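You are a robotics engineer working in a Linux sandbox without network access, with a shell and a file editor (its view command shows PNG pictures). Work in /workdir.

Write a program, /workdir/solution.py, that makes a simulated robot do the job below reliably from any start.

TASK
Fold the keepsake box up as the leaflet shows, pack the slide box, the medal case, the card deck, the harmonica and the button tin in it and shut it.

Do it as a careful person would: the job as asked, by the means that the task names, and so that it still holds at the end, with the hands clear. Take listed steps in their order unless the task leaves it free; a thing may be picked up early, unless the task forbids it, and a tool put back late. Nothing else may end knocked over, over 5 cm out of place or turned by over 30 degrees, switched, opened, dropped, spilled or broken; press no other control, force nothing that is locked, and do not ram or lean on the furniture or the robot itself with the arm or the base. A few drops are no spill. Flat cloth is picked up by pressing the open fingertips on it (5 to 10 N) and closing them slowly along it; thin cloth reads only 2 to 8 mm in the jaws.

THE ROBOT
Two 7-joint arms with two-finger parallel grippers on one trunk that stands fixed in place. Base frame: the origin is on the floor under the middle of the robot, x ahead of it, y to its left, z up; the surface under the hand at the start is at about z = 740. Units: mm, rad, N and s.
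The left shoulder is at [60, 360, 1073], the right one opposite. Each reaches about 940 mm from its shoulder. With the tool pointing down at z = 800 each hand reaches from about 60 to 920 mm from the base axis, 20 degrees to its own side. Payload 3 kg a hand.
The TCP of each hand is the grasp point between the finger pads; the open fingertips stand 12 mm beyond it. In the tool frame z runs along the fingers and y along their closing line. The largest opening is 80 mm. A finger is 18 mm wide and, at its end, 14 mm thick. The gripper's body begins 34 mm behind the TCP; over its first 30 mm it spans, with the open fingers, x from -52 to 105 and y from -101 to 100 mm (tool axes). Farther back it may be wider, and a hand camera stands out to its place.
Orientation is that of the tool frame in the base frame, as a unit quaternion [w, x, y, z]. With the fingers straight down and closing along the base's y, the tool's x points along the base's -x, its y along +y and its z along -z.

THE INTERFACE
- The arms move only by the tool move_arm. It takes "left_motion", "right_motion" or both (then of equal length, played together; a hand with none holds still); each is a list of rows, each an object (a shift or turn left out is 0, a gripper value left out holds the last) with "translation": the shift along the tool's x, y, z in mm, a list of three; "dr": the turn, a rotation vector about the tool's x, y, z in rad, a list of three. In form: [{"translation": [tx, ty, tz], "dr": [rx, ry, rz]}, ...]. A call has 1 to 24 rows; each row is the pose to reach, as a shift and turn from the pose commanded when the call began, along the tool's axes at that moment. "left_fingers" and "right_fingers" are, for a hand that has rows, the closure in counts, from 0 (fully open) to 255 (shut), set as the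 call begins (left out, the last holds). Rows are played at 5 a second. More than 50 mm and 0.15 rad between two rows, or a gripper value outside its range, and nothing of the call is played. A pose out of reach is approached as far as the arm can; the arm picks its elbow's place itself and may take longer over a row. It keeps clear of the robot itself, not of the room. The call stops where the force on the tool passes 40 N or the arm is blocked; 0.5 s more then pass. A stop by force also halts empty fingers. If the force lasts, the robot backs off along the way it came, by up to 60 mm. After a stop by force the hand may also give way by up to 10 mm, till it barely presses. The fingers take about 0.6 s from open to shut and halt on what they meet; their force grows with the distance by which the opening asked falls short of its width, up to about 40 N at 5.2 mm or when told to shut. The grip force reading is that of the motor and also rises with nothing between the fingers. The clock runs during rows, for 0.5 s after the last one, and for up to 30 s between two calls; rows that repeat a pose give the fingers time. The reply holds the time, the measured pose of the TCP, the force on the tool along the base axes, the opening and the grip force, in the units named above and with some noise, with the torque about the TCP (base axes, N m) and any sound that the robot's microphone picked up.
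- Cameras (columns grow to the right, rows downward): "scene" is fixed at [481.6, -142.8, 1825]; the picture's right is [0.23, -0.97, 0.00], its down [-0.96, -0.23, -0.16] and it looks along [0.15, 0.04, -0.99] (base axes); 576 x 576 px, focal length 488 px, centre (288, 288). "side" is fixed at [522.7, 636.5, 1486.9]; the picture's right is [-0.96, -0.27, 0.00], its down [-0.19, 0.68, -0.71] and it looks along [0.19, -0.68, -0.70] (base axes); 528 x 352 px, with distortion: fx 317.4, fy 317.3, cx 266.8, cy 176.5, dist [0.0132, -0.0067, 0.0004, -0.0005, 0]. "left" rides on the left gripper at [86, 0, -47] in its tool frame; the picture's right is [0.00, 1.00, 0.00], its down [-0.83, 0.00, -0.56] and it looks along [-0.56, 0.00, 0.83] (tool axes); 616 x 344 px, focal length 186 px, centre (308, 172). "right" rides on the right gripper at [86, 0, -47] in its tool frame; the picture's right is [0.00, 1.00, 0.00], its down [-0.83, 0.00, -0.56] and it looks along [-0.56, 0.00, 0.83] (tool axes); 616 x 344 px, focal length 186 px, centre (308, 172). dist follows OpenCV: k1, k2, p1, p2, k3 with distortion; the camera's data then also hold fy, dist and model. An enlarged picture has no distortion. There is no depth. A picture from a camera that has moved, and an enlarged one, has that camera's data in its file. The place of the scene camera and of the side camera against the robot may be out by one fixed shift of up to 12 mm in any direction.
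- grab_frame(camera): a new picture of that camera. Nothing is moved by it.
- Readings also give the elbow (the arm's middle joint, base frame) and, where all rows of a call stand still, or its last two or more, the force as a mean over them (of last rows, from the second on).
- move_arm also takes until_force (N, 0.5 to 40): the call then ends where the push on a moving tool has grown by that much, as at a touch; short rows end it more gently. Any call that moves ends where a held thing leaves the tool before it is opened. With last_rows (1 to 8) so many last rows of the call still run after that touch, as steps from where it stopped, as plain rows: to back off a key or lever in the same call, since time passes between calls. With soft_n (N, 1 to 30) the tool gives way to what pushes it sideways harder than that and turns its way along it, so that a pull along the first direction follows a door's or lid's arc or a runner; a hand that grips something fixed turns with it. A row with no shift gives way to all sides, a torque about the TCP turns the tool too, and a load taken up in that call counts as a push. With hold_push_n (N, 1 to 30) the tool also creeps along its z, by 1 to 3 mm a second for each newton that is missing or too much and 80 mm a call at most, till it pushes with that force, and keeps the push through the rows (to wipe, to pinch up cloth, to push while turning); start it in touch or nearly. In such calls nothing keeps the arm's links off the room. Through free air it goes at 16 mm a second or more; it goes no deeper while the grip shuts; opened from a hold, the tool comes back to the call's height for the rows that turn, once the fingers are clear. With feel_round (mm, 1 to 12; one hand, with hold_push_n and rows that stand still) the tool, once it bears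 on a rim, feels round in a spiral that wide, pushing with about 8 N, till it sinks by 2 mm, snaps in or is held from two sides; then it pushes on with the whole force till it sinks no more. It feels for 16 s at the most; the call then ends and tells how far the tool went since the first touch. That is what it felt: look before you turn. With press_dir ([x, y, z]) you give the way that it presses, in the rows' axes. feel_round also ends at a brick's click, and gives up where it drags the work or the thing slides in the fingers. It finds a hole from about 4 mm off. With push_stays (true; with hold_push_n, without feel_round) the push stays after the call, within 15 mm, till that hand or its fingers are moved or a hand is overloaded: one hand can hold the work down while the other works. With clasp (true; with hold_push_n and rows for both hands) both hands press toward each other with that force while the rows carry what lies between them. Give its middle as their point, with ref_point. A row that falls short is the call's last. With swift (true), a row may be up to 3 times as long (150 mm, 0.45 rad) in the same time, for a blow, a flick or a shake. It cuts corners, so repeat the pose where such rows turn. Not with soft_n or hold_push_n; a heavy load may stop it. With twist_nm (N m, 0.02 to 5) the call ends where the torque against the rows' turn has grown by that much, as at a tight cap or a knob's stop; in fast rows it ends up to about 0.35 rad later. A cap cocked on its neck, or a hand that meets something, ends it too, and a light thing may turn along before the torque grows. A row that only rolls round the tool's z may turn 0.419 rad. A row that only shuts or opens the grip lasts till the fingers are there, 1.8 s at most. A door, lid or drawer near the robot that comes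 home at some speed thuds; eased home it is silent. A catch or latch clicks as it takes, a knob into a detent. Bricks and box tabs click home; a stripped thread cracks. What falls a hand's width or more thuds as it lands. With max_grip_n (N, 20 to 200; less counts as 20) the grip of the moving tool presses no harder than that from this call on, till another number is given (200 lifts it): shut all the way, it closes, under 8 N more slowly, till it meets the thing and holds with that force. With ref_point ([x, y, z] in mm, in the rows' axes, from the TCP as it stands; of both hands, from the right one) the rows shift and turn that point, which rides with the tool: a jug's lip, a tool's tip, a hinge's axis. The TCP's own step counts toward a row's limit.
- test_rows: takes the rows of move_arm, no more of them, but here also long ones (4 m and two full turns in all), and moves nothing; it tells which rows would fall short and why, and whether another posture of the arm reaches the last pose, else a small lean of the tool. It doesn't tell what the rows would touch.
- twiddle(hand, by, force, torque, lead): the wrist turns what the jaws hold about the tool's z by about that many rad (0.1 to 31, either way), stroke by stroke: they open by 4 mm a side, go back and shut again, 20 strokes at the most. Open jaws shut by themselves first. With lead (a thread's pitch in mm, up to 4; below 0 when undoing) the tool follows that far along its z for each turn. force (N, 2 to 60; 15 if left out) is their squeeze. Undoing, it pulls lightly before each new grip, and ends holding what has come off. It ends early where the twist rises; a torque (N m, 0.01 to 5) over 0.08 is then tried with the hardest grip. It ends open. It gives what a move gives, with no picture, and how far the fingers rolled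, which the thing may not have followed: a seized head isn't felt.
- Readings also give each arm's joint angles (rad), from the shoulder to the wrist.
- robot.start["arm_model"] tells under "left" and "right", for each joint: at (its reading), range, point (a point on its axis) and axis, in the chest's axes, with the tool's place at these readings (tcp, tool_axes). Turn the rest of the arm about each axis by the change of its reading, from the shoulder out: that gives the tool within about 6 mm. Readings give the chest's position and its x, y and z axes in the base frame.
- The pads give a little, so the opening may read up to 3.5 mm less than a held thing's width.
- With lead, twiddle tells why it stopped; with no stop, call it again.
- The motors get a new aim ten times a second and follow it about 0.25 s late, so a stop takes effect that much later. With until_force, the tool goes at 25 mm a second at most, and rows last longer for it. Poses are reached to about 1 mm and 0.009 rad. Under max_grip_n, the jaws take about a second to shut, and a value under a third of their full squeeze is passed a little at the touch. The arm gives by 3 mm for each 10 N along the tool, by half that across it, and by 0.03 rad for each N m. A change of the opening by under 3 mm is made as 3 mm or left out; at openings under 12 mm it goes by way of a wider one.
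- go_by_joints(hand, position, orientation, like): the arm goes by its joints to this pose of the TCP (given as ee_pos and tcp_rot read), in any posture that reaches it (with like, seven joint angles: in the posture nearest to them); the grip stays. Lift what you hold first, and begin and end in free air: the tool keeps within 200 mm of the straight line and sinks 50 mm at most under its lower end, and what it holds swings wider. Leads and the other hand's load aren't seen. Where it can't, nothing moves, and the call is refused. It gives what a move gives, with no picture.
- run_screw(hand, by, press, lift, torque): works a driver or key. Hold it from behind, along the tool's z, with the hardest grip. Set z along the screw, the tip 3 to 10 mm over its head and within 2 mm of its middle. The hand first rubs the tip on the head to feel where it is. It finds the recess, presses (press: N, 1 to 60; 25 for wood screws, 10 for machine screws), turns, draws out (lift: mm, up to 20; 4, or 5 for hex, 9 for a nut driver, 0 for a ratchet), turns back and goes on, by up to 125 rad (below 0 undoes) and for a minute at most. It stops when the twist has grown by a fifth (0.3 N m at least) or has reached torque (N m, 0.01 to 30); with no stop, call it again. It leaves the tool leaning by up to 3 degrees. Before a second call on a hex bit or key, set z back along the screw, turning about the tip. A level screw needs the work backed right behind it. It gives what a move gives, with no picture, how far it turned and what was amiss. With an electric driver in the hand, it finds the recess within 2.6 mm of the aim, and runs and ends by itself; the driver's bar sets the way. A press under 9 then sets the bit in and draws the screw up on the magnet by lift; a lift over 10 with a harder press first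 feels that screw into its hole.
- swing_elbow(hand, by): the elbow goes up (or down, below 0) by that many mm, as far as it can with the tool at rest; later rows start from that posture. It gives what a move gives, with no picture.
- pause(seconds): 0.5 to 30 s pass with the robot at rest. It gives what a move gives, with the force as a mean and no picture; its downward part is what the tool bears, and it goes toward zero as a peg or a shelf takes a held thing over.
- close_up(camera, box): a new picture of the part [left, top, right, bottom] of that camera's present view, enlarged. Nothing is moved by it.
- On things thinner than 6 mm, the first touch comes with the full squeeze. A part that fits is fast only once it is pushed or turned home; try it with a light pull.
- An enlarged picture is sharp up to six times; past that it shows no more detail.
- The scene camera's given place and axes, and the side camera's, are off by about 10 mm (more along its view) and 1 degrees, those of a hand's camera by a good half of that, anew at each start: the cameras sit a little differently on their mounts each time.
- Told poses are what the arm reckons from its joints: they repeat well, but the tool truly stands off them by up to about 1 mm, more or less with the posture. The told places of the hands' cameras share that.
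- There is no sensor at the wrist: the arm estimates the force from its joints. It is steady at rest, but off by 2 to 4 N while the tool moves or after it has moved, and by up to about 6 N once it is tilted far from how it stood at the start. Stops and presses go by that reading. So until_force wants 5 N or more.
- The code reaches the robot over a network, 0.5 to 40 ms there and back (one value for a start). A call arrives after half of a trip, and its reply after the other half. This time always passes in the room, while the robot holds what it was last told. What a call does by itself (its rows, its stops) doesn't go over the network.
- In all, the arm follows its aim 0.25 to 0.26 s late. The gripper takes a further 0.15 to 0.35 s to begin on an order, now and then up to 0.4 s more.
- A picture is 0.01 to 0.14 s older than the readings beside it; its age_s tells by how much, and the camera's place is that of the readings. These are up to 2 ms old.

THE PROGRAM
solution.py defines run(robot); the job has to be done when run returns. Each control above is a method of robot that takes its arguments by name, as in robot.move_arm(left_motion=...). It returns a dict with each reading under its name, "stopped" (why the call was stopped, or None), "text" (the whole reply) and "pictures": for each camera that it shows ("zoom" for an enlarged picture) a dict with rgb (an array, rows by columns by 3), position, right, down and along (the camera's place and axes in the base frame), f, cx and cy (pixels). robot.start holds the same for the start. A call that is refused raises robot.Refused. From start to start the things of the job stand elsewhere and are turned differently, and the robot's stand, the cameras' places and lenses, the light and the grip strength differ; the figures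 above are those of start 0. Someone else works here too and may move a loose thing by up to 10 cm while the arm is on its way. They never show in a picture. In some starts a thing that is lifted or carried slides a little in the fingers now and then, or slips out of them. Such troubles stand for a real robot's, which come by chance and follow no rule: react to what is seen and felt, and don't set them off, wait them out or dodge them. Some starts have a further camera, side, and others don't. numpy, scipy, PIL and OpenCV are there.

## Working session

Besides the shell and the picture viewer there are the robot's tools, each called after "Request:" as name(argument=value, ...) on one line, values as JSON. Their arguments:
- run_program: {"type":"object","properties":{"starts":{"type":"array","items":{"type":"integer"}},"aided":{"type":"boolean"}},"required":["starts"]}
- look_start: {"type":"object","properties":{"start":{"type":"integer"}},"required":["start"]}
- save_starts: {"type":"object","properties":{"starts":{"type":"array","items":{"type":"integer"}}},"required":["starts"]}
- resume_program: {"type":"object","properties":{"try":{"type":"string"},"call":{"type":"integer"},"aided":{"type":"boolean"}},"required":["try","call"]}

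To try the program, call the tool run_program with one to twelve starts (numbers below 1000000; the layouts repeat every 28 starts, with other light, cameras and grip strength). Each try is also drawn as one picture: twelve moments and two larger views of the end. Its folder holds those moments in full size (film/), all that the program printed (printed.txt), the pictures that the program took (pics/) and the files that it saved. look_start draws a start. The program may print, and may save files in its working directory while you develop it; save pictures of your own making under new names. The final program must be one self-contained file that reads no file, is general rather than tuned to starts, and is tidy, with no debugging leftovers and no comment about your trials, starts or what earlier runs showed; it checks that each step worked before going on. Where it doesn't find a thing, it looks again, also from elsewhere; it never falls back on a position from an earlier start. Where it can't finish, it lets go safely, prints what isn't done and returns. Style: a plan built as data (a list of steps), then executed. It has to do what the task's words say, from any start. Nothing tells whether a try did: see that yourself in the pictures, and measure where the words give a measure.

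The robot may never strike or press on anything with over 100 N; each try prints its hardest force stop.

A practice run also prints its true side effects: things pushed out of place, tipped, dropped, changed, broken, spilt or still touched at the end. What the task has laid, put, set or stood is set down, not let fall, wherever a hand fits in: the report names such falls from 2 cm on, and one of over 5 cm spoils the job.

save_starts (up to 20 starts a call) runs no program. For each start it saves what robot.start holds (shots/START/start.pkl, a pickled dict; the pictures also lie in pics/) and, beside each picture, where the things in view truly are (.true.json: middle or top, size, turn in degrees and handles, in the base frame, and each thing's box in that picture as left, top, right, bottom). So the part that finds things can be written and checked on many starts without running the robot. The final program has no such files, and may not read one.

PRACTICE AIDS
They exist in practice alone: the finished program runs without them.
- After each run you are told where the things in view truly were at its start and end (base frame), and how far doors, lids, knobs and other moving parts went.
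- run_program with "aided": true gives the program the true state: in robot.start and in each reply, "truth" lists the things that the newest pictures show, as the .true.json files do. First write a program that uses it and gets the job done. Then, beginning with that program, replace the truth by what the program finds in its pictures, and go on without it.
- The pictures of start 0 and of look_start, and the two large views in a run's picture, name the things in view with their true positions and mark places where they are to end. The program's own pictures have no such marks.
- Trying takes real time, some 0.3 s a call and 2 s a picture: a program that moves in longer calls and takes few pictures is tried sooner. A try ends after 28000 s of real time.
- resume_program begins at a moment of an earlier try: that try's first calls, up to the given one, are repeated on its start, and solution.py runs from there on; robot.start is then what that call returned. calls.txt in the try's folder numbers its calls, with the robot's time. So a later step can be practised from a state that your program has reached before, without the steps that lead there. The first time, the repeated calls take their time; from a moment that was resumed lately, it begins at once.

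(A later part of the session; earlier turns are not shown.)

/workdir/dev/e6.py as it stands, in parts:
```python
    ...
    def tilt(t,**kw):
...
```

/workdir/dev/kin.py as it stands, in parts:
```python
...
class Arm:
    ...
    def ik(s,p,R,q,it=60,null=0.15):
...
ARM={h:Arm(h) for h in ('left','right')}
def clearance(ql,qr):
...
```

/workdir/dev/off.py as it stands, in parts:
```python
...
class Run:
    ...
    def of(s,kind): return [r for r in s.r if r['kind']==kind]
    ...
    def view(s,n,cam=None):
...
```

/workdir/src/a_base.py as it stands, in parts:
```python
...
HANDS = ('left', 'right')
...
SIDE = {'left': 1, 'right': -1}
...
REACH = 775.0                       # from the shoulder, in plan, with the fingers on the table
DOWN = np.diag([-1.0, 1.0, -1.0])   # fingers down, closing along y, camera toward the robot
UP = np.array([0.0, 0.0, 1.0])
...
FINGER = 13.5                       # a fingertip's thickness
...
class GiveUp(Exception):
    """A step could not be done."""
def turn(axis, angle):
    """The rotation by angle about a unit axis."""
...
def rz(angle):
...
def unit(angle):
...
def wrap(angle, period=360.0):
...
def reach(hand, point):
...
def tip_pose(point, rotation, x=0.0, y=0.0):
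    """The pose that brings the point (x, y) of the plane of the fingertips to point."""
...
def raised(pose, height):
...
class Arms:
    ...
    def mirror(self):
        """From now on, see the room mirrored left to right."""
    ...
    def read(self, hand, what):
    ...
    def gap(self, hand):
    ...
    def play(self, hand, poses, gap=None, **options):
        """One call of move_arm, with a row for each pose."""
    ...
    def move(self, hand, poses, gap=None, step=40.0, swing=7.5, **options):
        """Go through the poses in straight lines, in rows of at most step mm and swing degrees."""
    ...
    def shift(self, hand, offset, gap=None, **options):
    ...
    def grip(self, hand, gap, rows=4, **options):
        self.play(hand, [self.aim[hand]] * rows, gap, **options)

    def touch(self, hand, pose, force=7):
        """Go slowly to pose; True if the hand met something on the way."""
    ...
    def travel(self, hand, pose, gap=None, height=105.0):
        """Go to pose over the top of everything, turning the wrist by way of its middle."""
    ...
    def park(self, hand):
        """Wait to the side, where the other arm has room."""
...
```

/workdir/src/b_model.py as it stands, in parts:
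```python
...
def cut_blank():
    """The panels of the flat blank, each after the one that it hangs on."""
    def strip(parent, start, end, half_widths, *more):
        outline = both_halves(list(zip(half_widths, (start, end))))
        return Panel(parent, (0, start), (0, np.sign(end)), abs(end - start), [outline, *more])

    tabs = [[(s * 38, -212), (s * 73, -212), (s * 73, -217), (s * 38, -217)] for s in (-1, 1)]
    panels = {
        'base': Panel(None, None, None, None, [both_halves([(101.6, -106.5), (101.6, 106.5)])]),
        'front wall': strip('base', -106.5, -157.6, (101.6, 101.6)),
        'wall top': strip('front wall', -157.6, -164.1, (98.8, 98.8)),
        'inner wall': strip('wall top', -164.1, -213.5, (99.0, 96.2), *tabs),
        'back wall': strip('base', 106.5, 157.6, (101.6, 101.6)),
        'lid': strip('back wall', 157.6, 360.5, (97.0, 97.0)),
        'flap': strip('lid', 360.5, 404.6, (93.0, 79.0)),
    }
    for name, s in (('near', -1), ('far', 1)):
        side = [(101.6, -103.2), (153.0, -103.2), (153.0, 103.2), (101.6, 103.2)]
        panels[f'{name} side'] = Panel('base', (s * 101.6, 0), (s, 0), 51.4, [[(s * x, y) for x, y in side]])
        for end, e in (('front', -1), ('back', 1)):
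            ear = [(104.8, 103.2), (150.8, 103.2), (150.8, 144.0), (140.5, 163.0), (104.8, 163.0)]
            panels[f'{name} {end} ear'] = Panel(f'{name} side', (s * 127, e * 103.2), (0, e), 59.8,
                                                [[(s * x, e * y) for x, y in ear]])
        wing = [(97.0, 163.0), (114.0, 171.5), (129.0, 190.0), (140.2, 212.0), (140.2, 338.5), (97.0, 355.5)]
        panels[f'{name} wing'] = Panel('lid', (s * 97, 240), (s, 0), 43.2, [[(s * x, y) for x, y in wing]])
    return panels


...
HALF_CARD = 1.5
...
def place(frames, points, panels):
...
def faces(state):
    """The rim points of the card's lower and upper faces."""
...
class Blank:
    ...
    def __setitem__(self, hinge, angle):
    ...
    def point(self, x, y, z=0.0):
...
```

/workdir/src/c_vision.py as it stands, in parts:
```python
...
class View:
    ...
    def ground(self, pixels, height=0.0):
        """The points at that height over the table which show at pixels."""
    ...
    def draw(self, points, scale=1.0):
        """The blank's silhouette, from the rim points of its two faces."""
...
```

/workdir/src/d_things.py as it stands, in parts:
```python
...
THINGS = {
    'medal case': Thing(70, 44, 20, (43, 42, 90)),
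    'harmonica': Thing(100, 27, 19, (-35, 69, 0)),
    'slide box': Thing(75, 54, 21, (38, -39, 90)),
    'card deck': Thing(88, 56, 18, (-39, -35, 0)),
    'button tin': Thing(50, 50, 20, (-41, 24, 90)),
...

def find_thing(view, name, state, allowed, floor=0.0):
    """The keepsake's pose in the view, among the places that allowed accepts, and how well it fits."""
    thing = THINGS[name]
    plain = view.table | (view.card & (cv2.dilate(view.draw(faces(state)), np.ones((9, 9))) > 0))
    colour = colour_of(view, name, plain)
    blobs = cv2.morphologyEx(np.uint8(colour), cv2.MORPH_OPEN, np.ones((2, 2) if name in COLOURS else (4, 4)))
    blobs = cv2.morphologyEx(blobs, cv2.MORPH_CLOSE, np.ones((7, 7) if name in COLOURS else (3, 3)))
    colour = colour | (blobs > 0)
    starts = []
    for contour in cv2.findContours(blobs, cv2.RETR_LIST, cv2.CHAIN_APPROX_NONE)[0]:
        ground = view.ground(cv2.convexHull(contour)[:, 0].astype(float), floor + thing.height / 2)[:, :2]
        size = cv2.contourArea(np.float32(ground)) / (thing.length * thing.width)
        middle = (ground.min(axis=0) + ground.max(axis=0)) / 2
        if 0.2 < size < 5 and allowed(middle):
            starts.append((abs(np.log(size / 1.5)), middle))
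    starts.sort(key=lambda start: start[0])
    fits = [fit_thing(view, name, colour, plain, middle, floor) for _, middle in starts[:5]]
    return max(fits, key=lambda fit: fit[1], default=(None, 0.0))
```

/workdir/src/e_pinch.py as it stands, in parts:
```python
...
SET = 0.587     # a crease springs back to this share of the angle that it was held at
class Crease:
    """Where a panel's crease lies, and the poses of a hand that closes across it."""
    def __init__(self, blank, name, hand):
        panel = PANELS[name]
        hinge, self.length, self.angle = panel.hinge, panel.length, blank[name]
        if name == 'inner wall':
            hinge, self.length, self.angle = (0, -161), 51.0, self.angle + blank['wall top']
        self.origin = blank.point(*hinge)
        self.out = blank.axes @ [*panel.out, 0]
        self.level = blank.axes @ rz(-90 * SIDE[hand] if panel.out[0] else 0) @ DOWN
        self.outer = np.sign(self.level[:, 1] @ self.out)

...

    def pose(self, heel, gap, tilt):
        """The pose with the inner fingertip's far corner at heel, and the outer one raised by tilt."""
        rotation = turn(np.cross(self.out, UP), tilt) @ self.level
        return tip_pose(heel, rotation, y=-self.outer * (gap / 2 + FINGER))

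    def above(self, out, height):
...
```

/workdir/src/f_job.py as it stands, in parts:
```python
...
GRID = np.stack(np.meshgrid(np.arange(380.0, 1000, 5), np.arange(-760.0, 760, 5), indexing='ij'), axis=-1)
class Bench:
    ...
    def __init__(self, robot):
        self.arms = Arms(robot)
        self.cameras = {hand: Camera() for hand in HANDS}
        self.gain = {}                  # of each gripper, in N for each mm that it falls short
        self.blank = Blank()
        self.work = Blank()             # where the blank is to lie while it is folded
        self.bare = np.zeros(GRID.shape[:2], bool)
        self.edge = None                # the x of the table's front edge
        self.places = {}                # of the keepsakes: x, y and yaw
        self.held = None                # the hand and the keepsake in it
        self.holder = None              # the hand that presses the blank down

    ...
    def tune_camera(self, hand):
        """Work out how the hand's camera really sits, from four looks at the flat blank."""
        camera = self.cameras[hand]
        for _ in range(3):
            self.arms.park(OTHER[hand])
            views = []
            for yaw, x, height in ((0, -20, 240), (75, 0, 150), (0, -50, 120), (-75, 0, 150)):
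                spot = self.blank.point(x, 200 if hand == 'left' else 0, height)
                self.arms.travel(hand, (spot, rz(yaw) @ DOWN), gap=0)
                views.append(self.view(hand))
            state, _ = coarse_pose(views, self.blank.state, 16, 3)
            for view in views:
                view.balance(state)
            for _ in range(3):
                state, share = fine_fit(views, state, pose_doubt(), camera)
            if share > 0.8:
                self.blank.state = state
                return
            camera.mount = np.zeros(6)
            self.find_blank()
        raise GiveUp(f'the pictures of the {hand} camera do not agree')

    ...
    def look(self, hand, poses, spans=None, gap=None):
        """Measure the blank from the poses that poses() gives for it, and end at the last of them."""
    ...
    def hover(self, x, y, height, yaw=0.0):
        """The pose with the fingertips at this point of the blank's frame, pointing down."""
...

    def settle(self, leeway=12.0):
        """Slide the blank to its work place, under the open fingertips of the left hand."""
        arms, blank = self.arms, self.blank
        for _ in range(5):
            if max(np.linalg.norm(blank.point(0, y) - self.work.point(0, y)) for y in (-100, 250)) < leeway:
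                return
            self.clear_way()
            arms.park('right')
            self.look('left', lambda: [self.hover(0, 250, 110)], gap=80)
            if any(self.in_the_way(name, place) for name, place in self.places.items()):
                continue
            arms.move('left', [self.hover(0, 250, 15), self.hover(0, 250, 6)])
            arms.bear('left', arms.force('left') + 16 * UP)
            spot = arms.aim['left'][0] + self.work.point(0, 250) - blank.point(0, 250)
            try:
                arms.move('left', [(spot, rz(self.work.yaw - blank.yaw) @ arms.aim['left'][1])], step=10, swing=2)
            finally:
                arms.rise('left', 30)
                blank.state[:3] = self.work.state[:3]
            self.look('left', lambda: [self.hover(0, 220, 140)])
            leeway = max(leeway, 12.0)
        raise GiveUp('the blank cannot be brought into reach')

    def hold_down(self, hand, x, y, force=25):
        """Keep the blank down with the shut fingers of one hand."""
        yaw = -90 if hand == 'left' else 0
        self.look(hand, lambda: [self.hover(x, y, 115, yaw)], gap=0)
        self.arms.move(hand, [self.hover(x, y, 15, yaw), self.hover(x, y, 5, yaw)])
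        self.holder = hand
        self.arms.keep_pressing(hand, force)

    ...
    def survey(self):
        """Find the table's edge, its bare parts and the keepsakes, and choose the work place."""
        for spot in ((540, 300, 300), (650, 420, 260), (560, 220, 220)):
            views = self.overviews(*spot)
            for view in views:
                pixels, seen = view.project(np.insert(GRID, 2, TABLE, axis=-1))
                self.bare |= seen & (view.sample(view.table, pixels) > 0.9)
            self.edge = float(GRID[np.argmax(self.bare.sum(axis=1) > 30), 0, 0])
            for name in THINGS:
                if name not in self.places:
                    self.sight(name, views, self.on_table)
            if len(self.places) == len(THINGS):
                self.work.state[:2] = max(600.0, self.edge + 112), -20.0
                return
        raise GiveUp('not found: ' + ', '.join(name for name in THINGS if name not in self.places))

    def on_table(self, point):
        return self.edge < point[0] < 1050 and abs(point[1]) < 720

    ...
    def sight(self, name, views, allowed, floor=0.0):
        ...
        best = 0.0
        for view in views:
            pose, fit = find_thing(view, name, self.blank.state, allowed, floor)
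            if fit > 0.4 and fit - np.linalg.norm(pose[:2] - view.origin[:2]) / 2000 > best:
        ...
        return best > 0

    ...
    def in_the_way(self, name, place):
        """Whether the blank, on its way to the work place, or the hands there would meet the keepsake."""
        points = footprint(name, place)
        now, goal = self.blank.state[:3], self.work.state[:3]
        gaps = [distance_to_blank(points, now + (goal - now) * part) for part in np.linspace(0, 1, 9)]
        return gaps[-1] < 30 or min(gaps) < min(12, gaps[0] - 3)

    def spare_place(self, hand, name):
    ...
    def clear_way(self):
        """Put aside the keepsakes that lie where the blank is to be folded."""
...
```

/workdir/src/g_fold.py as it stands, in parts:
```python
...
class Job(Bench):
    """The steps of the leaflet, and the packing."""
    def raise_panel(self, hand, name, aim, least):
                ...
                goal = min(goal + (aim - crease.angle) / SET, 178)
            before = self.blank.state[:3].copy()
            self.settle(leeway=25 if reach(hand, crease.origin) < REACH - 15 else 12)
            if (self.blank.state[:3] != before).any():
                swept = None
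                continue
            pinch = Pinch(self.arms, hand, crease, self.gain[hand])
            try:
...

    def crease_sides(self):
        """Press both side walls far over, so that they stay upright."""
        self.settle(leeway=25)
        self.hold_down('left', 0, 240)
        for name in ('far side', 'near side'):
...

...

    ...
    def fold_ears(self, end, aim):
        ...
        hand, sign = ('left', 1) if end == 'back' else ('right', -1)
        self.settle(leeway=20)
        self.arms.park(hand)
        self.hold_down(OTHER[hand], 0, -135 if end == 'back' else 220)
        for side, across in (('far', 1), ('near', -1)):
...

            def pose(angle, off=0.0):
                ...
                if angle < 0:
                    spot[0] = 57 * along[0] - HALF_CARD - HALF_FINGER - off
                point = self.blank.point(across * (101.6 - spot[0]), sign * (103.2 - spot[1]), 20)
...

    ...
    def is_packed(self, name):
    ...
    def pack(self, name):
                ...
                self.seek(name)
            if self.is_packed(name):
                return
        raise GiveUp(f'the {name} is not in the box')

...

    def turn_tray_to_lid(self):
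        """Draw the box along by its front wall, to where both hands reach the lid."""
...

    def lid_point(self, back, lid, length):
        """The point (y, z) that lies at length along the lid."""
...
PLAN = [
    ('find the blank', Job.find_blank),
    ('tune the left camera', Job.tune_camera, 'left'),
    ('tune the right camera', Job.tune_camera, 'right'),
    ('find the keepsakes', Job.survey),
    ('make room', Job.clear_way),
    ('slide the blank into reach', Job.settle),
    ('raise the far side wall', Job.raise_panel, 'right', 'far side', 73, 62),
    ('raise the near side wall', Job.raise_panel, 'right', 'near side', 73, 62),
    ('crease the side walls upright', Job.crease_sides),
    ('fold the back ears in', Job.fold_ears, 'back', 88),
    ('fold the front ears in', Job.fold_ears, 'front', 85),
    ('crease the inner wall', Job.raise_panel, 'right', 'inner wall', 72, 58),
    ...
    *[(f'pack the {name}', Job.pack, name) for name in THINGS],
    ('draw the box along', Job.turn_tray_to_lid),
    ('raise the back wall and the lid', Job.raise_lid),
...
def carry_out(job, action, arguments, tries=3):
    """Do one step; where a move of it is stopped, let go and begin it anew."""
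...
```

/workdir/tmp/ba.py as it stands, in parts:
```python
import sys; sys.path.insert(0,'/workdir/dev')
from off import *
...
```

View /workdir/tmp/m1.png

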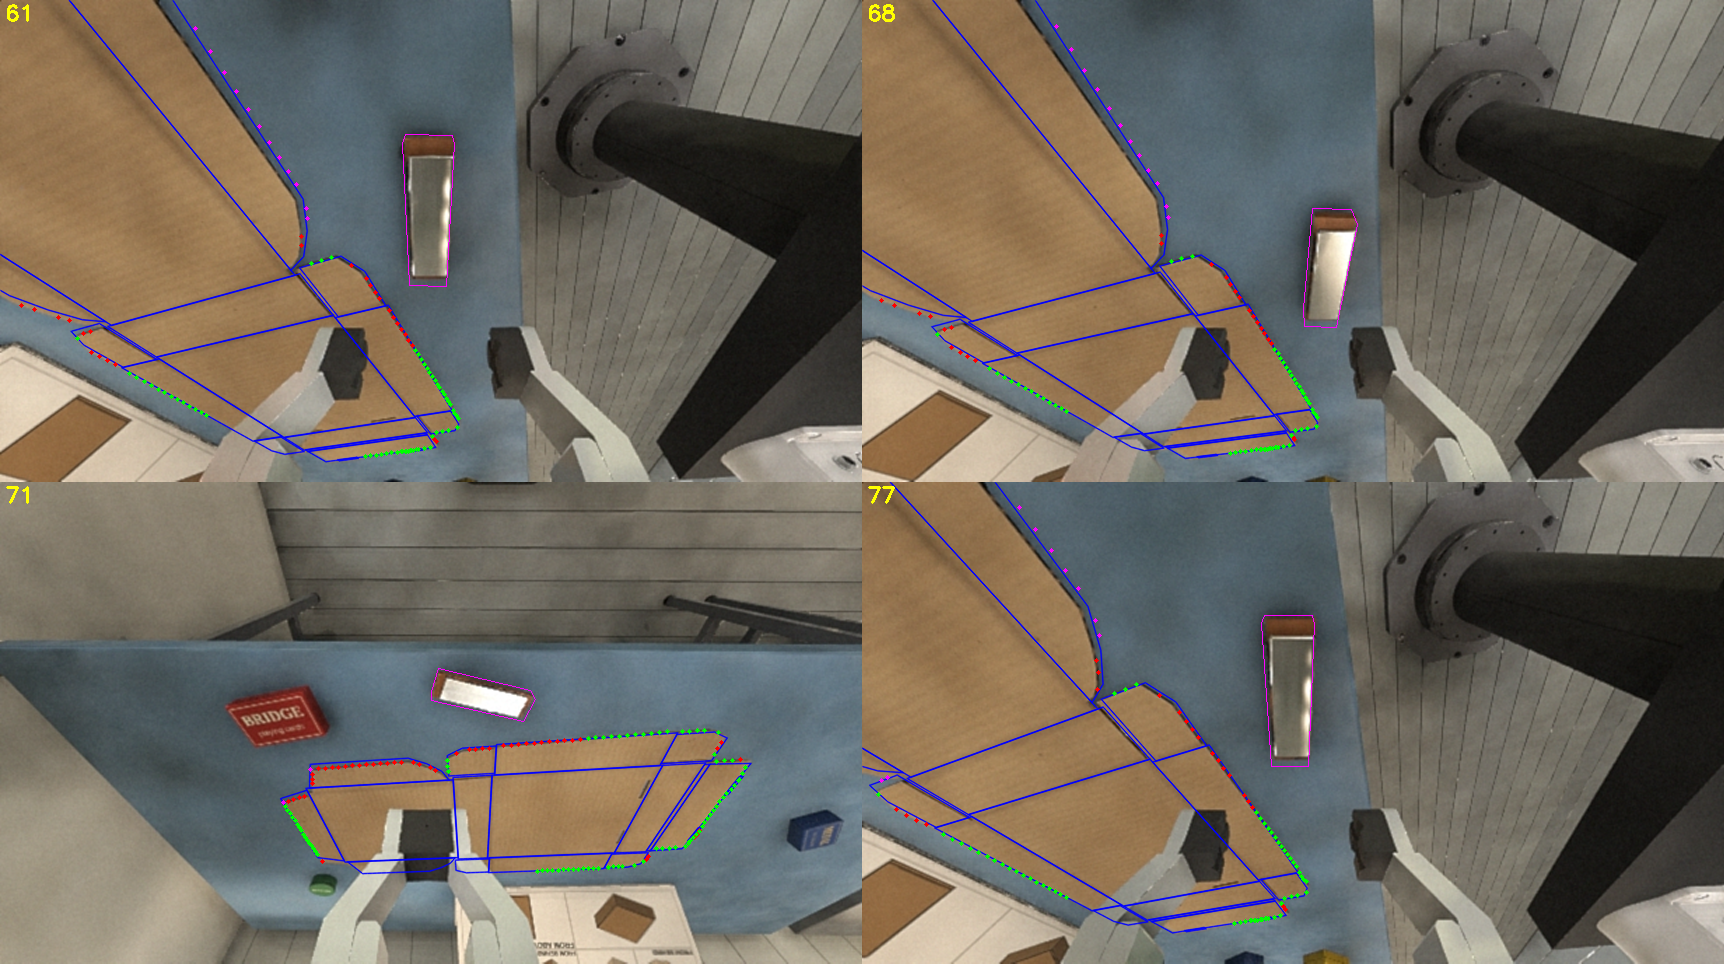

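```bash
cd /workdir; cat > dev/ed.py <<'E'
def sub(f,old,new,count=1):
    p='/workdir/src/'+f if '/' not in f else f
    s=open(p).read()
    assert s.count(old)>=1, ('missing',f,old[:70])
    assert count!=1 or s.count(old)==1, ('ambiguous',f,old[:70])
    open(p,'w').write(s.replace(old,new))
def between(f,start,end,new):
    p='/workdir/src/'+f if '/' not in f else f
    s=open(p).read(); a=s.index(start); b=s.index(end,a+1) if end else len(s)
    open(p,'w').write(s[:a]+new+s[b:])
E
python3 - <<'E'
import sys; sys.path.insert(0,'/workdir/dev')
from ed import *
sub('b_model.py',"-213.5, (99.0","-214.0, (99.0"); sub('b_model.py',"(93.0, 79.0)","(93.0, 80.5)")
sub('e_pinch.py',"(0, -161), 51.0","(0, -161), 52.5")
sub('a_base.py','''        self.play(hand, [self.aim[hand]] * rows, gap, **options)
''','''        """Open or shut the fingers. A jolt as they meet something is no reason to stop."""
        pose = self.aim[hand]
        try:
            self.play(hand, [pose] * rows, gap, **options)
        except Stopped:
            self.play(hand, [pose] * rows, gap, **options)
''')
sub('f_job.py','''            for yaw, x, height in ((0, -20, 240), (75, 0, 150), (0, -50, 120), (-75, 0, 150)):
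                spot = self.blank.point(x, 200 if hand == 'left' else 0, height)
                self.arms.travel(hand, (spot, rz(yaw) @ DOWN), gap=0)
''','''            for yaw, x, y, height in ((0, -20, -110, 230), (75, 0, -90, 150), (0, -50, 110, 130), (-75, 0, 100, 150)):
                spot = self.blank.point(x, 70 + (100 + y) * SIDE[hand], height)
                self.arms.travel(hand, (spot, rz(yaw * SIDE[hand]) @ DOWN), gap=0)
''')
between('f_job.py',"    def settle(","    def hold_down",'''    def off_place(self):
        """How far the blank is from its work place."""
        return max(np.linalg.norm(self.blank.point(0, y) - self.work.point(0, y)) for y in (-100, 250))

    def drag(self, handle, thickness, leeway):
        """Draw the blank to its work place by a wall; handle() gives the right hand's pose astride that wall."""
        arms, blank = self.arms, self.blank
        for _ in range(5):
            if self.off_place() < leeway:
                return
            self.clear_way()
            arms.park('left')
            self.look('right', lambda: [raised(handle(), 80)], gap=36)
            if self.off_place() < leeway or any(self.in_the_way(*item) for item in self.places.items()):
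                continue
            p, r = handle()
            arms.move('right', [(p - 40 * r[:, 2], r)])
            if not arms.touch('right', (p, r), 9):
                arms.grip('right', 0, rows=6, max_grip_n=20)
                if abs(arms.gap('right') - thickness) < 3:
                    blank.state[:3] = self.work.state[:3]
                    arms.move('right', [handle()], step=12, swing=2)
                arms.grip('right', 36, max_grip_n=200)
            arms.shift('right', -40 * arms.aim['right'][1][:, 2])
            self.look('right', lambda: [raised(handle(), 80)])
        raise GiveUp('the blank cannot be drawn to where the hands reach it')

    def settle(self, leeway=12.0):
        """Bring the blank back to its work place by the near side wall."""
        def handle():
            crease = Crease(self.blank, 'near side', 'right')
            out, height = 38 * unit(crease.angle)
            return crease.point(out, HALF_CARD + height), crease.tilted(crease.angle - 90)

        self.drag(handle, 3.5, leeway)

''')
sub('e_pinch.py','''    def pose(self, heel, gap, tilt):
        """The pose with the inner fingertip's far corner at heel, and the outer one raised by tilt."""
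        rotation = turn(np.cross(self.out, UP), tilt) @ self.level
        return tip_pose(heel, rotation, y=-self.outer * (gap / 2 + FINGER))
''','''    def tilted(self, tilt):
        """The hand's rotation with the outer finger raised by tilt."""
        return turn(np.cross(self.out, UP), tilt) @ self.level

    def pose(self, heel, gap, tilt):
        """The pose with the inner fingertip's far corner at heel."""
        return tip_pose(heel, self.tilted(tilt), y=-self.outer * (gap / 2 + FINGER))
''')
sub('f_job.py',"max(600.0, self.edge + 112), -20.0","max(600.0, self.edge + 112), -30.0")
sub('f_job.py','''        return gaps[-1] < 30 or min(gaps) < min(12, gaps[0] - 3)
''','''        by_handle = np.linalg.norm(points - self.blank.point(-160, 0)[:2], axis=1).min() < 35
        return gaps[-1] < 30 or min(gaps) < min(12, gaps[0] - 3) or by_handle
''')
sub('f_job.py','''        for name in THINGS:
            for _ in range(4):
                if not self.in_the_way''','''        for name in THINGS:
            for _ in range(4):
                if not self.in_the_way''')
sub('f_job.py','''        """Whether the blank, on its way to the work place, or the hands there would meet the keepsake."""
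''','''        """Whether the blank, on its way to the work place, or the hands there would meet the keepsake."""
        if name in self.packed:
            return False
''')
sub('f_job.py','''        self.held = None                # the hand''','''        self.packed = set()
        self.held = None                # the hand''')
sub('f_job.py',"find_thing(view, name, self.blank.state, allowed, floor)","find_thing(view, name, self.blank.state, self.edge, allowed, floor)")
sub('d_things.py','''def find_thing(view, name, state, allowed, floor=0.0):
    """The keepsake's pose in the view, among the places that allowed accepts, and how well it fits."""
    thing = THINGS[name]
    plain = view.table | (view.card & (cv2.dilate(view.draw(faces(state)), np.ones((9, 9))) > 0))
''','''def find_thing(view, name, state, edge, allowed, floor=0.0):
    """The keepsake's pose in the view, among the places that allowed accepts, and how well it fits."""
    thing = THINGS[name]
    plain = view.table | (view.card & (cv2.dilate(view.draw(faces(state)), np.ones((9, 9))) > 0))
    plain |= view.ground(np.stack(np.indices(view.shape)[::-1], axis=-1))[..., 0] < edge + 3
''')
sub('g_fold.py','''            before = self.blank.state[:3].copy()
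            self.settle(leeway=25 if reach(hand, crease.origin) < REACH - 15 else 12)
            if (self.blank.state[:3] != before).any():
                swept = None
                continue
''','''            if name != 'near side' and self.off_place() > (25 if reach(hand, crease.origin) < REACH - 15 else 12):
                self.settle()
                swept = None
                continue
''')
sub('g_fold.py',"            if self.is_packed(name):\n","            if self.is_packed(name):\n                self.packed.add(name)\n")
between('g_fold.py',"    def turn_tray_to_lid","    def lid_point",'''    def draw_box_along(self):
        """Draw the box by its front wall to where both hands reach the lid."""
        self.work.state[:3] = max(620.0, self.edge + 95), -205.0, 0.0
        self.drag(lambda: self.hover(0, -103.2, 38), 9.5, 15)

''')
sub('g_fold.py',"Job.turn_tray_to_lid","Job.draw_box_along")
sub('g_fold.py','''    ('slide the blank into reach', Job.settle),
    ('raise the far side wall', Job.raise_panel, 'right', 'far side', 73, 62),
    ('raise the near side wall', Job.raise_panel, 'right', 'near side', 73, 62),
''','''    ('raise the near side wall', Job.raise_panel, 'right', 'near side', 73, 62),
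    ('draw the blank into reach', Job.settle),
    ('raise the far side wall', Job.raise_panel, 'right', 'far side', 73, 62),
''')
sub('g_fold.py',"57 * along[0]","59.8 * along[0]")
sub('g_fold.py',"self.settle(leeway=25)\n        self.hold_down('left', 0, 240)","self.settle(leeway=20)\n        self.arms.park('right')\n        self.hold_down('left', 0, 240)")
E
cat > tmp/a.py <<'E'
import sys; sys.path.insert(0,'/workdir/dev')
from off import *
for run,edge in (('080_start12',445),('080_start0',500)):
  R=Run(run)
  for r in R.of('sight')[:14]:
    out=[]
    for n in r['views']:
        v=R.view(n); p,f=find_thing(v,r['name'],r['state'],edge,lambda s:edge<s[0]<1050 and abs(s[1])<720,r['floor'])
        out.append((round(f,2),None if p is None else (p-R.vr[n]['things'][r['name']]).round(1).tolist()))
    print(r['n'],r['name'],out)
E
python3 tmp/a.py
```

```text
57 medal case [(0.65, [-0.7, -1.6, -2.0]), (0.83, [4.4, 4.5, 4.0])]
57 harmonica [(0.85, [1.4, 0.4, -0.2]), (0.47, [-10.7, 6.0, 179.0])]
57 slide box [(0.0, None), (0.97, [3.5, 3.1, 181.2])]
57 card deck [(0.96, [1.3, 0.4, 180.0]), (0.0, None)]
57 button tin [(0.0, None), (0.85, [-11.8, 10.6, 85.0])]
61 harmonica [(0.93, [-1.4, 0.1, -1.0])]
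68 harmonica [(0.8, [-0.9, -2.3, 179.5])]
71 harmonica [(0.33, [0.7, 1.3, 181.0])]
74 harmonica [(0.9, [0.3, 0.7, 180.2])]
77 harmonica [(0.9, [-1.5, -0.5, 179.5])]
80 harmonica [(0.27, [-0.4, 0.3, 181.0])]
83 harmonica [(0.87, [0.1, 1.1, 179.5])]
86 harmonica [(0.92, [-1.7, -0.3, 179.5])]
89 harmonica [(0.58, [0.6, 0.0, 179.5])]
38 medal case [(0.77, [3.5, -0.3, 185.0]), (0.61, [-6.7, -9.5, 176.0])]
38 harmonica [(0.0, None), (0.76, [3.0, -0.9, 0.0])]
38 slide box [(0.97, [0.4, -0.2, -178.5]), (0.0, None)]
38 card deck [(0.0, None), (1.01, [1.6, -3.9, 180.0])]
38 button tin [(0.78, [2.7, 4.3, -35.0]), (0.86, [7.2, -0.6, -35.0])]
42 medal case [(0.84, [1.6, -0.1, 179.8])]
52 medal case [(0.89, [1.8, -0.7, 180.0])]
55 slide box [(0.98, [0.6, -0.9, -178.5])]
63 slide box [(0.97, [0.2, -0.8, -180.2])]
73 slide box [(0.98, [1.0, -0.9, -180.0])]
```

```bash
cd /workdir; cat > dev/mock.py <<'E'
"""dry run: python3 dev/mock.py START EDGE -> catches crashes, reach limits and arm-arm nearness"""
import sys; sys.path.insert(0,'/workdir/dev')
import kin,json,pickle,glob,numpy as np
G={}
exec(''.join(open(f).read() for f in sorted(glob.glob('/workdir/src/[a-z]_*.py'))),G); globals().update({k:v for k,v in G.items() if not k.startswith('__')})
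def dry(start,edge):
    tr={t['name']:t for t in json.load(open(f'/workdir/shots/{start}/pics/000_scene.true.json'))['things']}
    S=pickle.load(open(f'/workdir/shots/{start}/start.pkl','rb'))
    W={'step':'','worst':{}}
    def note(kind,val,info):
        k=(W['step'],kind)
        if k not in W['worst'] or val>W['worst'][k][0]: W['worst'][k]=(val,info)
    class Robot:
        class Refused(Exception): pass
        def __init__(s):
            s.start=S; s.r={k:v for k,v in S.items() if k not in('pictures','arm_model')}; s.q={h:np.array(S[h+'_joint angles']) for h in HANDS}; s.n=0; s.t=0
        def pause(s,seconds): s.t+=seconds; return dict(s.r)
        def move_arm(s,**k):
            h='left' if 'left_motion' in k else 'right'; rows=k[h+'_motion']; assert 1<=len(rows)<=24
            w,x,y,z=s.r[h+'_tcp_rot']; R=Rotation.from_quat([x,y,z,w]).as_matrix(); p=np.array(s.r[h+'_ee_pos']); last=(p,R)
            s.t+=len(rows)*.2+.5
            for row in rows:
                P=p+R@row['translation']; Q=R@Rotation.from_rotvec(row['dr']).as_matrix()
                if np.linalg.norm(P-last[0])>50 or Rotation.from_matrix(last[1].T@Q).magnitude()>.15: note('LONG ROW',1,(np.linalg.norm(P-last[0]),Rotation.from_matrix(last[1].T@Q).magnitude()))
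                if np.linalg.norm(P-last[0])>2 or abs(last[1]-Q).max()>.02:
                    s.q[h],e,m=kin.ARM[h].ik(P,Q,s.q[h],it=16)
                    if e>3: s.q[h],e,m=kin.ARM[h].ik(P,Q,s.q[h],it=60)
                    if e>3: note('reach '+h,e,P.round().tolist())
                    c=kin.clearance(s.q['left'],s.q['right'])[0]
                    if c<60: note('near',-c,P.round().tolist())
                last=P,Q
            s.r[h+'_ee_pos']=P; x,y,z,w=Rotation.from_matrix(Q).as_quat(); s.r[h+'_tcp_rot']=[w,x,y,z]
            if h+'_fingers' in k: s.r[h+'_finger_gap']=W.get('width',0) if k.get('max_grip_n')==20 else 80*(1-k[h+'_fingers']/255)
            s.r['heard']='click, click' if W['step'].startswith('roll') else ''
            return dict(s.r)
    robot=Robot(); job=Job(robot); b=tr['keepsake box']; m=abs(b['yaw'])>90
    job.view=lambda hand:None
    job.measure=lambda views,spans=None:True
    job.sight=lambda *a,**k:True
    job.gain={h:3 for h in HANDS}; job.edge=edge
    job.blank.state[:3]=b['centre'][0],b['centre'][1],b['yaw']
    if m: job.arms.mirror(); job.blank.state[1:3]=-b['centre'][1],wrap(180-b['yaw'])
    job.places={n:np.array([*tr[n]['centre'][:2],tr[n]['yaw']])*([1,-1,-1] if m else 1) for n in THINGS}
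    job.bare=(GRID[...,0]>edge)&(GRID[...,0]<960)&(abs(GRID[...,1])<620)&~((GRID[...,0]>edge+370)&(abs(GRID[...,1])<200))
    G['search_blank']=lambda views,state:(state,1); G['coarse_pose']=lambda v,s,*a:(s,1); G['fine_fit']=lambda v,s,*a:(s,1)
    class V:
        def balance(s,st): pass
    job.view=lambda hand:V()
    def wrapm(cls,name,pre=None,post=None):
        f=ORIG.setdefault((cls,name),getattr(cls,name))
        def g(self,*a,**k):
            if pre: pre(self,*a,**k)
            r=f(self,*a,**k)
            if post: post(self,*a,**k)
            return r
        setattr(cls,name,g)
    def setang(v): job.blank[W['panel']]=v
    wrapm(Job,'raise_panel',lambda s,h,n,*a:W.update(panel=n))
    wrapm(Pinch,'climb',post=lambda s,*a:setang(job.blank[W['panel']]+18))
    wrapm(Pinch,'sweep',post=lambda s,g,*a:setang(min(g*SET,74 if job.blank[W['panel']]<45 and 'wing' not in W['panel'] else 99)))
    wrapm(Job,'press_over',post=lambda s,h,c,*a:job.blank.__setitem__('near side' if c.out[0]<0 else 'far side',93))
    wrapm(Job,'take',lambda s,h,n:W.update(width=THINGS[n].width-1),lambda s,h,n:print('   take',n,h,s.places[n].round()) if W['step'][:4]!='pack' else None)
    wrapm(Job,'drag',lambda s,h,t,l:W.update(width=t,t=t))
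    wrapm(Job,'clear_way',post=lambda s:W.update(width=W.get('t',3)))
    for n in('raise_front','raise_lid'): wrapm(Job,n,lambda s:W.update(width=3))
    for title,action,*a in PLAN:
        W['step']=title
        if title=='find the blank': continue
        if title=='find the keepsakes': job.choose_work_place(); continue
        try: carry_out(job,getattr(Job,action.__name__),a)
        except GiveUp as e: print('GIVEUP',title,e); break
    print(start,'edge',edge,'time',round(robot.t))
    for k,v in W['worst'].items(): print('  ',k,round(v[0]),v[1])
ORIG={}
for a in sys.argv[1:]:
    s,e=a.split(':'); dry(int(s),float(e))
E
python3 - <<'E'
import sys; sys.path.insert(0,'/workdir/dev')
from ed import *
sub('f_job.py','''                self.work.state[:2] = max(600.0, self.edge + 112), -30.0
                return
''','''                return self.choose_work_place()
''')
sub('f_job.py','''    def on_table(self''','''    def choose_work_place(self):
        self.work.state[:2] = max(600.0, self.edge + 112), -30.0

    def on_table(self''')
E
time python3 dev/mock.py 0:500 12:445 2>&1 | tail -50; cat tmp/lay.py | head -30
```

```text
   take medal case left [ 750.  326. -110.]
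   take slide box left [614. 346. 165.]
0 edge 500.0 time 1115
   ('crease the side walls upright', 'near') -45 [673.0, -32.0, 770.0]
   ('fold the back ears in', 'near') -22 [522.0, 80.0, 870.0]
   ('raise the front wall', 'near') 36 [612.0, -132.0, 828.0]
   ('roll the inner wall into its slots', 'near') 45 [612.0, -127.0, 778.0]
   ('raise the far wing', 'near') -41 [596.0, -205.0, 890.0]
   ('raise the back wall and the lid', 'reach right') 390 [590.0, 185.0, 837.0]
   ('shut the lid', 'near') -37 [650.0, -82.0, 785.0]
   take harmonica left [511. 193. -77.]
   take card deck left [ 524.  358. -102.]
12 edge 445.0 time 1126
   ('crease the side walls upright', 'near') -30 [661.0, 33.0, 770.0]
   ('fold the back ears in', 'near') -29 [510.0, -80.0, 870.0]
   ('raise the front wall', 'near') 37 [600.0, 132.0, 828.0]
   ('roll the inner wall into its slots', 'near') 47 [600.0, 127.0, 778.0]
   ('raise the far wing', 'near') -41 [585.0, 205.0, 890.0]
   ('pack the card deck', 'reach right') 21 [561.0, 65.0, 763.0]
import numpy as np,time,sys
from scipy.optimize import minimize
IT={'slide':(75,54),'medal':(70,44),'deck':(88,56),'harm':(100,27),'tin':(50,50)}
N=list(IT)
def sep(a,b):
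    dx=abs(a[0]-b[0])-a[2]-b[2]; dy=abs(a[1]-b[1])-a[3]-b[3]
    return (np.hypot(dx,dy) if dx>0 and dy>0 else max(dx,dy))-a[4]-b[4]
def margins(z,o,order):
    x=z[:10];off=z[10:14];ph=z[14];t=z[15]
    R=[];F=[];W=[]
    for i,n in enumerate(N):
        l,w=IT[n]; c=x[2*i:2*i+2]
        if n=='tin':
            d=np.array([np.cos(ph),np.sin(ph)]); p=np.array([-d[1],d[0]]); R.append((c[0],c[1],0,0,25))
            F.append([tuple(c+s*d*39+q*p*4)+(0,0,6.5) for s in(1,-1) for q in (1,-1)]); W.append([tuple(c+s*d*53+q*p*10)+(0,0,0) for s in(1,-1) for q in (1,-1)])
        else:
            R.append((c[0],c[1])+((l/2,w/2,0) if o[i] else (w/2,l/2,0)))
            F.append([(c[0]+off[i],c[1],9,w/2+2.5+16,0) if o[i] else (c[0],c[1]+off[i],w/2+2.5+16,9,0)])
            W.append([(c[0]+off[i],c[1],11,w/2+2.5+26,0) if o[i] else (c[0],c[1]+off[i],w/2+2.5+26,11,0)])
    m=[]
    for i in range(5):
        r=R[i]
        m+=[86-r[0]-r[2]-r[4],86+r[0]-r[2]-r[4],87.5-r[1]-r[3]-r[4],79+r[1]-r[3]-r[4]]
        for w in W[i]: m+=[100-w[0]-w[2]-t,100+w[0]-w[2]-t,98+w[1]-w[3]-t,sep(w,(80,110,35.5,8.3,0))-t,sep(w,(-80,110,35.5,8.3,0))-t]
        for j in range(5):
            if order.index(j)<order.index(i): m+=[sep(R[i],R[j])-t]+[sep(f,R[j])-t for f in F[i]]
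    return np.array(m)
rng=np.random.default_rng(int(sys.argv[1])); res=[]; t0=time.time()
while time.time()-t0<200:
    o=rng.integers(0,2,5); order=list(rng.permutation(5)); x=np.r_[rng.uniform(-55,55,10),0,0,0,0,rng.uniform(0,3.14),0]
real	0m42.827s
user	0m42.480s
sys	0m0.139s
```

```bash
cd /workdir; grep -n "def hold" -A14 dev/fold.py | head -50; grep -n "def front1b" -A26 dev/fold.py; grep -n "def front2" -A30 dev/fold.py; grep -ln "front1b" dev/e*.py; grep -n "hold" $(grep -ln "front1b" dev/e*.py)
```

```text
135:def hold(b,h,B,x,y,cam,P=25,lean=0,gap=0):
136-    R=B.R@rv([1,0,0],lean)@rz(cam-180)@DOWN
137-    p=tcp(B.P(x,y,3),R)
138-    b.move({h:[(p+[0,0,110],R)]},{h:gap}); b.move({h:[(p+[0,0,12],R),(p+[0,0,2],R)]})
139-    hp(b,h,[b.cmd[h]]*8,n=P,push_stays=True)
140-def ear(b,h,B,sx,sy,emax,cam=180,r=42,zt=20,lean=20):
141-    side='keepsake box '+('left' if sx<0 else 'right'); name=side+(' front' if sy<0 else ' back')+' ear'
142-    R=B.R@rv([1,0,0],-sy*lean)@rz(cam-180)@DOWN
143-    k=np.sign((B.R.T@R[:,1])[1])*-sy; corner=np.array([0,k*13.5,11.7])
144-    def pose(e,out=0):
145-        e=np.radians(e); d=np.array([np.sin(e),-np.cos(e)]); n=np.array([np.cos(e),np.sin(e)])
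146-        c=(r if e>0 else 30)*d-(1.5+out)*n-np.array([8.75*np.clip(n[0]*5,-1,1),0])
147-        if e<0: c[0]=57*d[0]-1.5-8.75-out
148-        return B.P(sx*(101.6-c[0]),sy*(103.2-c[1]),zt)-R@corner,R
149-    e0=-46; p,_=pose(e0,6)
208:def front1b(b,h,B,psi0,r=30):
209-    e=lambda a:np.array([0,-np.cos(np.radians(a)),np.sin(np.radians(a))])
210-    def pose(th,psi,up=0): return B.P(*(np.array([0,-106.5,1.5])+57.6*e(th)+(r+up)*e(psi))),B.R@rv([1,0,0],90-psi)@DOWN
211-    p,R=pose(0,psi0,45)
212-    b.move({h:[(p+[0,0,40],R),(p,R)]},{h:50}); b.call('grab_frame',camera=h); b.move({h:[pose(0,psi0)]})
213-    b.move({h:[pose(0,psi0)]*5},{h:0}); log=[f'g{b.gap(h)} {fr(b)}']
214-    for th in (10,25,45,65,80,88):
215-        b.move({h:[pose(th,psi0+(102-psi0)*th/88)]},step=4); log.append(f'{th}:{fr(b)} F{b.force(h)[1]:.0f},{b.force(h)[2]:.0f}')
216-    b.call('pause',seconds=4)
217-    b.move({h:[pose(th,psi0+(102-psi0)*th/88) for th in (75,62)]},step=5)
218-    b.move({h:[b.cmd[h]]*4},{h:40}); b.rise(h,[0,0,50])
219-    print(log,'rest',fr(b),b.truth['keepsake box']['centre'])
220-def E2(a): a=np.radians(a); return np.array([np.cos(a),np.sin(a)])
221-class Climb(Fold):
222-    def put(s,t,gp,gap=None,n=None,hold=0,dq=0):
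223-        b,h,H=s.b,s.h,s.H; n=n or max(2,int(abs(t-s.t)/1.5+1)); rows=[]
224-        for x in np.arange(1,n+1)/n:
225-            R=H.R(s.t+(t-s.t)*x); rows.append((s.q+dq*x-R@H.corner(s.gp+(gp-s.gp)*x),R))
226-        s.t,s.gp,s.q=t,gp,s.q+dq
227-        rel(b,h,rows+rows[-1:]*hold,gap)
228-        if gap is not None: s.g=gap
229-        f=s.F(); s.log.append(f"{t:.0f}:a{s.a():.0f} g{b.gap(h):.1f}/{s.N():.0f}"+(f" {f@H.u:.0f},{f@H.ax:.0f},{f[2]:.0f} x{b.truth['keepsake box']['centre'][0]%100:.0f}" if s.verbose else ''))
230-    def F(s): return s.b.force(s.h)-s.F0
231-    def trim(s,P,U,lim=2.5):
232-        e=s.F()-U*s.H.u-[0,0,P]; d=e*[0.13,0.13,0.3]
233-        sh=SH[s.h]-s.q; sh[2]=0; d=d-0.22*d[2]*sh/np.linalg.norm(sh)
234-        return d*min(1,lim/np.linalg.norm(d))
178:def front2(b,h,B):
179-    (p,R),g=roll_pose(B,25,45,30,32)
180-    b.move({h:[(p+[0,-20,50],R)]},{h:g}); b.call('grab_frame',camera='left'); b.go(h,p); b.call('grab_frame',camera=h)
181-    T=b.truth; f=b.A
182-    for w in ((50,45,30,32),(70,46,30,32),(86,48,30,32),(88,62,28.5,32),(89,76,28,32),(89,90,28,32),(89,105,28,24),(89,120,28,16),(90,135,29,9),(90,143,30,6),(90,150,31,3),(90,156,32,0),(90,162,32,0),(90,168,33,0),(90,174,33,0),(90,180,33,0)):
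183-        q,g=roll_pose(B,*w)
184-        b.strict=False
185-        for k in range(4):
186-            r=b.move({h:[q]},{h:g},step=5,astep=0.06)
187-            if 'held thing' not in (r['stopped'] or ''): break
188-        print(w[:2],fr(b),np.round(b.force(h)).astype(int),f'g{b.gap(h)}/{b.last[h+"_finger_force"]:.0f}',T['keepsake box']['centre'][1:],f"s{f('left side'):.0f},{f('right side'):.0f} e{f('left front ear'):.0f},{f('right front ear'):.0f}",[k+str(b.last[k]) for k in b.last if k not in b.r.start and 'allow' not in k and 'still' not in k])
189-        if r['stopped']: return
190-    q,g=roll_pose(B,90,180,33,0,g=9.5); b.move({h:[q]*5},{h:0});print(fr(b),b.gap(h),[k+str(b.last[k]) for k in b.last if k not in b.r.start and 'allow' not in k and 'still' not in k])
191-def over(b,h,B,name,amax,cam,r=43,Fmax=25):
192-    """push a standing flap over with shut fingers"""
193-    o,ud,L=PARTS[name]; H=Hinge(B,o,ud,1)
194-    if H.R0[:,0]@cam<0: H=Hinge(B,o,ud,-1)
195-    R=H.R0; A=lambda:b.truth['keepsake box '+name]['now']; log=[]
196-    def pose(a,out=0):
197-        a=np.radians(a); q=r*np.array([np.cos(a),np.sin(a)])+(1.5+out)*np.array([np.sin(a),-np.cos(a)])
198-        return tcp(H.o+H.u*(q[0]+13.5)+[0,0,1.5+q[1]],R),R
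199-    p,_=pose(A(),10)
200-    b.move({h:[(p+[0,0,70],R)]},{h:0}); b.call('grab_frame',camera=h); b.go(h,p)
201-    b.move({h:[pose(a) for a in (90,105,120,132)]},step=8)
202-    a=132
203-    while a<amax+25 and A()<amax and b.force(h)[2]<Fmax:
204-        a+=5; b.move({h:[pose(a)]*2}); log.append(f'{a}:{A():.0f} {b.force(h)@H.u:.0f},{b.force(h)[2]:.0f}')
205-    b.call('pause',seconds=5); m=A()
206-    b.move({h:[pose(x) for x in np.arange(a-10,70,-12)]},step=8)
207-    b.rise(h,[0,0,60]); print(name,log,m,'rest',A(),ang(b))
208-def front1b(b,h,B,psi0,r=30):
```

```bash
cd /workdir; cat dev/e30.py | head -70; cat dev/e31.py | head -60
```

```text
def run(robot):
    b=Bot(robot)
    b.call('grab_frame',camera='side'); print('CALL',b.n,ang(b))
    shut_lid(b,Box(b),13.5,57)
def run(robot):
    b=Bot(robot); h,k='right','left'
    def say(t): print(t,np.round(b.force(h)).astype(int),np.round(b.force(k)).astype(int),short(b))
    b.call('grab_frame',camera='side'); B=Box(b)
    S=lambda phi,**kw:straddle(B,phi,105,g=80,**kw)[0]
    b.move({h:[S(x,a=25,lam=-10) for x in (40,48,56,62,68,73)]},step=12); b.call('grab_frame',camera='side'); say(73)
    for phi,f in ((73,15),(73,35),(73,55),(73,75),(73,92),(74,108),(78,106),(81,104),(83,101)):
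        q,g=straddle(B,phi,f,b=22); b.move({h:[q]*2},{h:g},step=10,astep=0.06); say((phi,f,round(g)))
    q,g=straddle(B,83,101,b=22,g=g+8); b.move({h:[q]*3},{h:g}); say('open'); b.rise(h,[0,0,45]); say('CALL %d'%b.n); b.call('grab_frame',camera='side')
    R=B.O(0); b.move({h:[(B.P(0,-60,140),R)]},{h:0})
    for z in (80,70,64,59,56,54,52.5,51):
        b.move({h:[(B.P(0,-60,z+11.7),R)]},step=6); say(z)
        if b.force(h)[2]>12: break
    b.call('pause',seconds=4); b.rise(h,[0,0,150]); say('up'); b.rise(k,[0,60,0]); b.rise(k,[0,100,150]); b.call('grab_frame',camera='side'); say('clear'); b.call('pause',seconds=20); b.call('grab_frame',camera='scene'); say('end')
```

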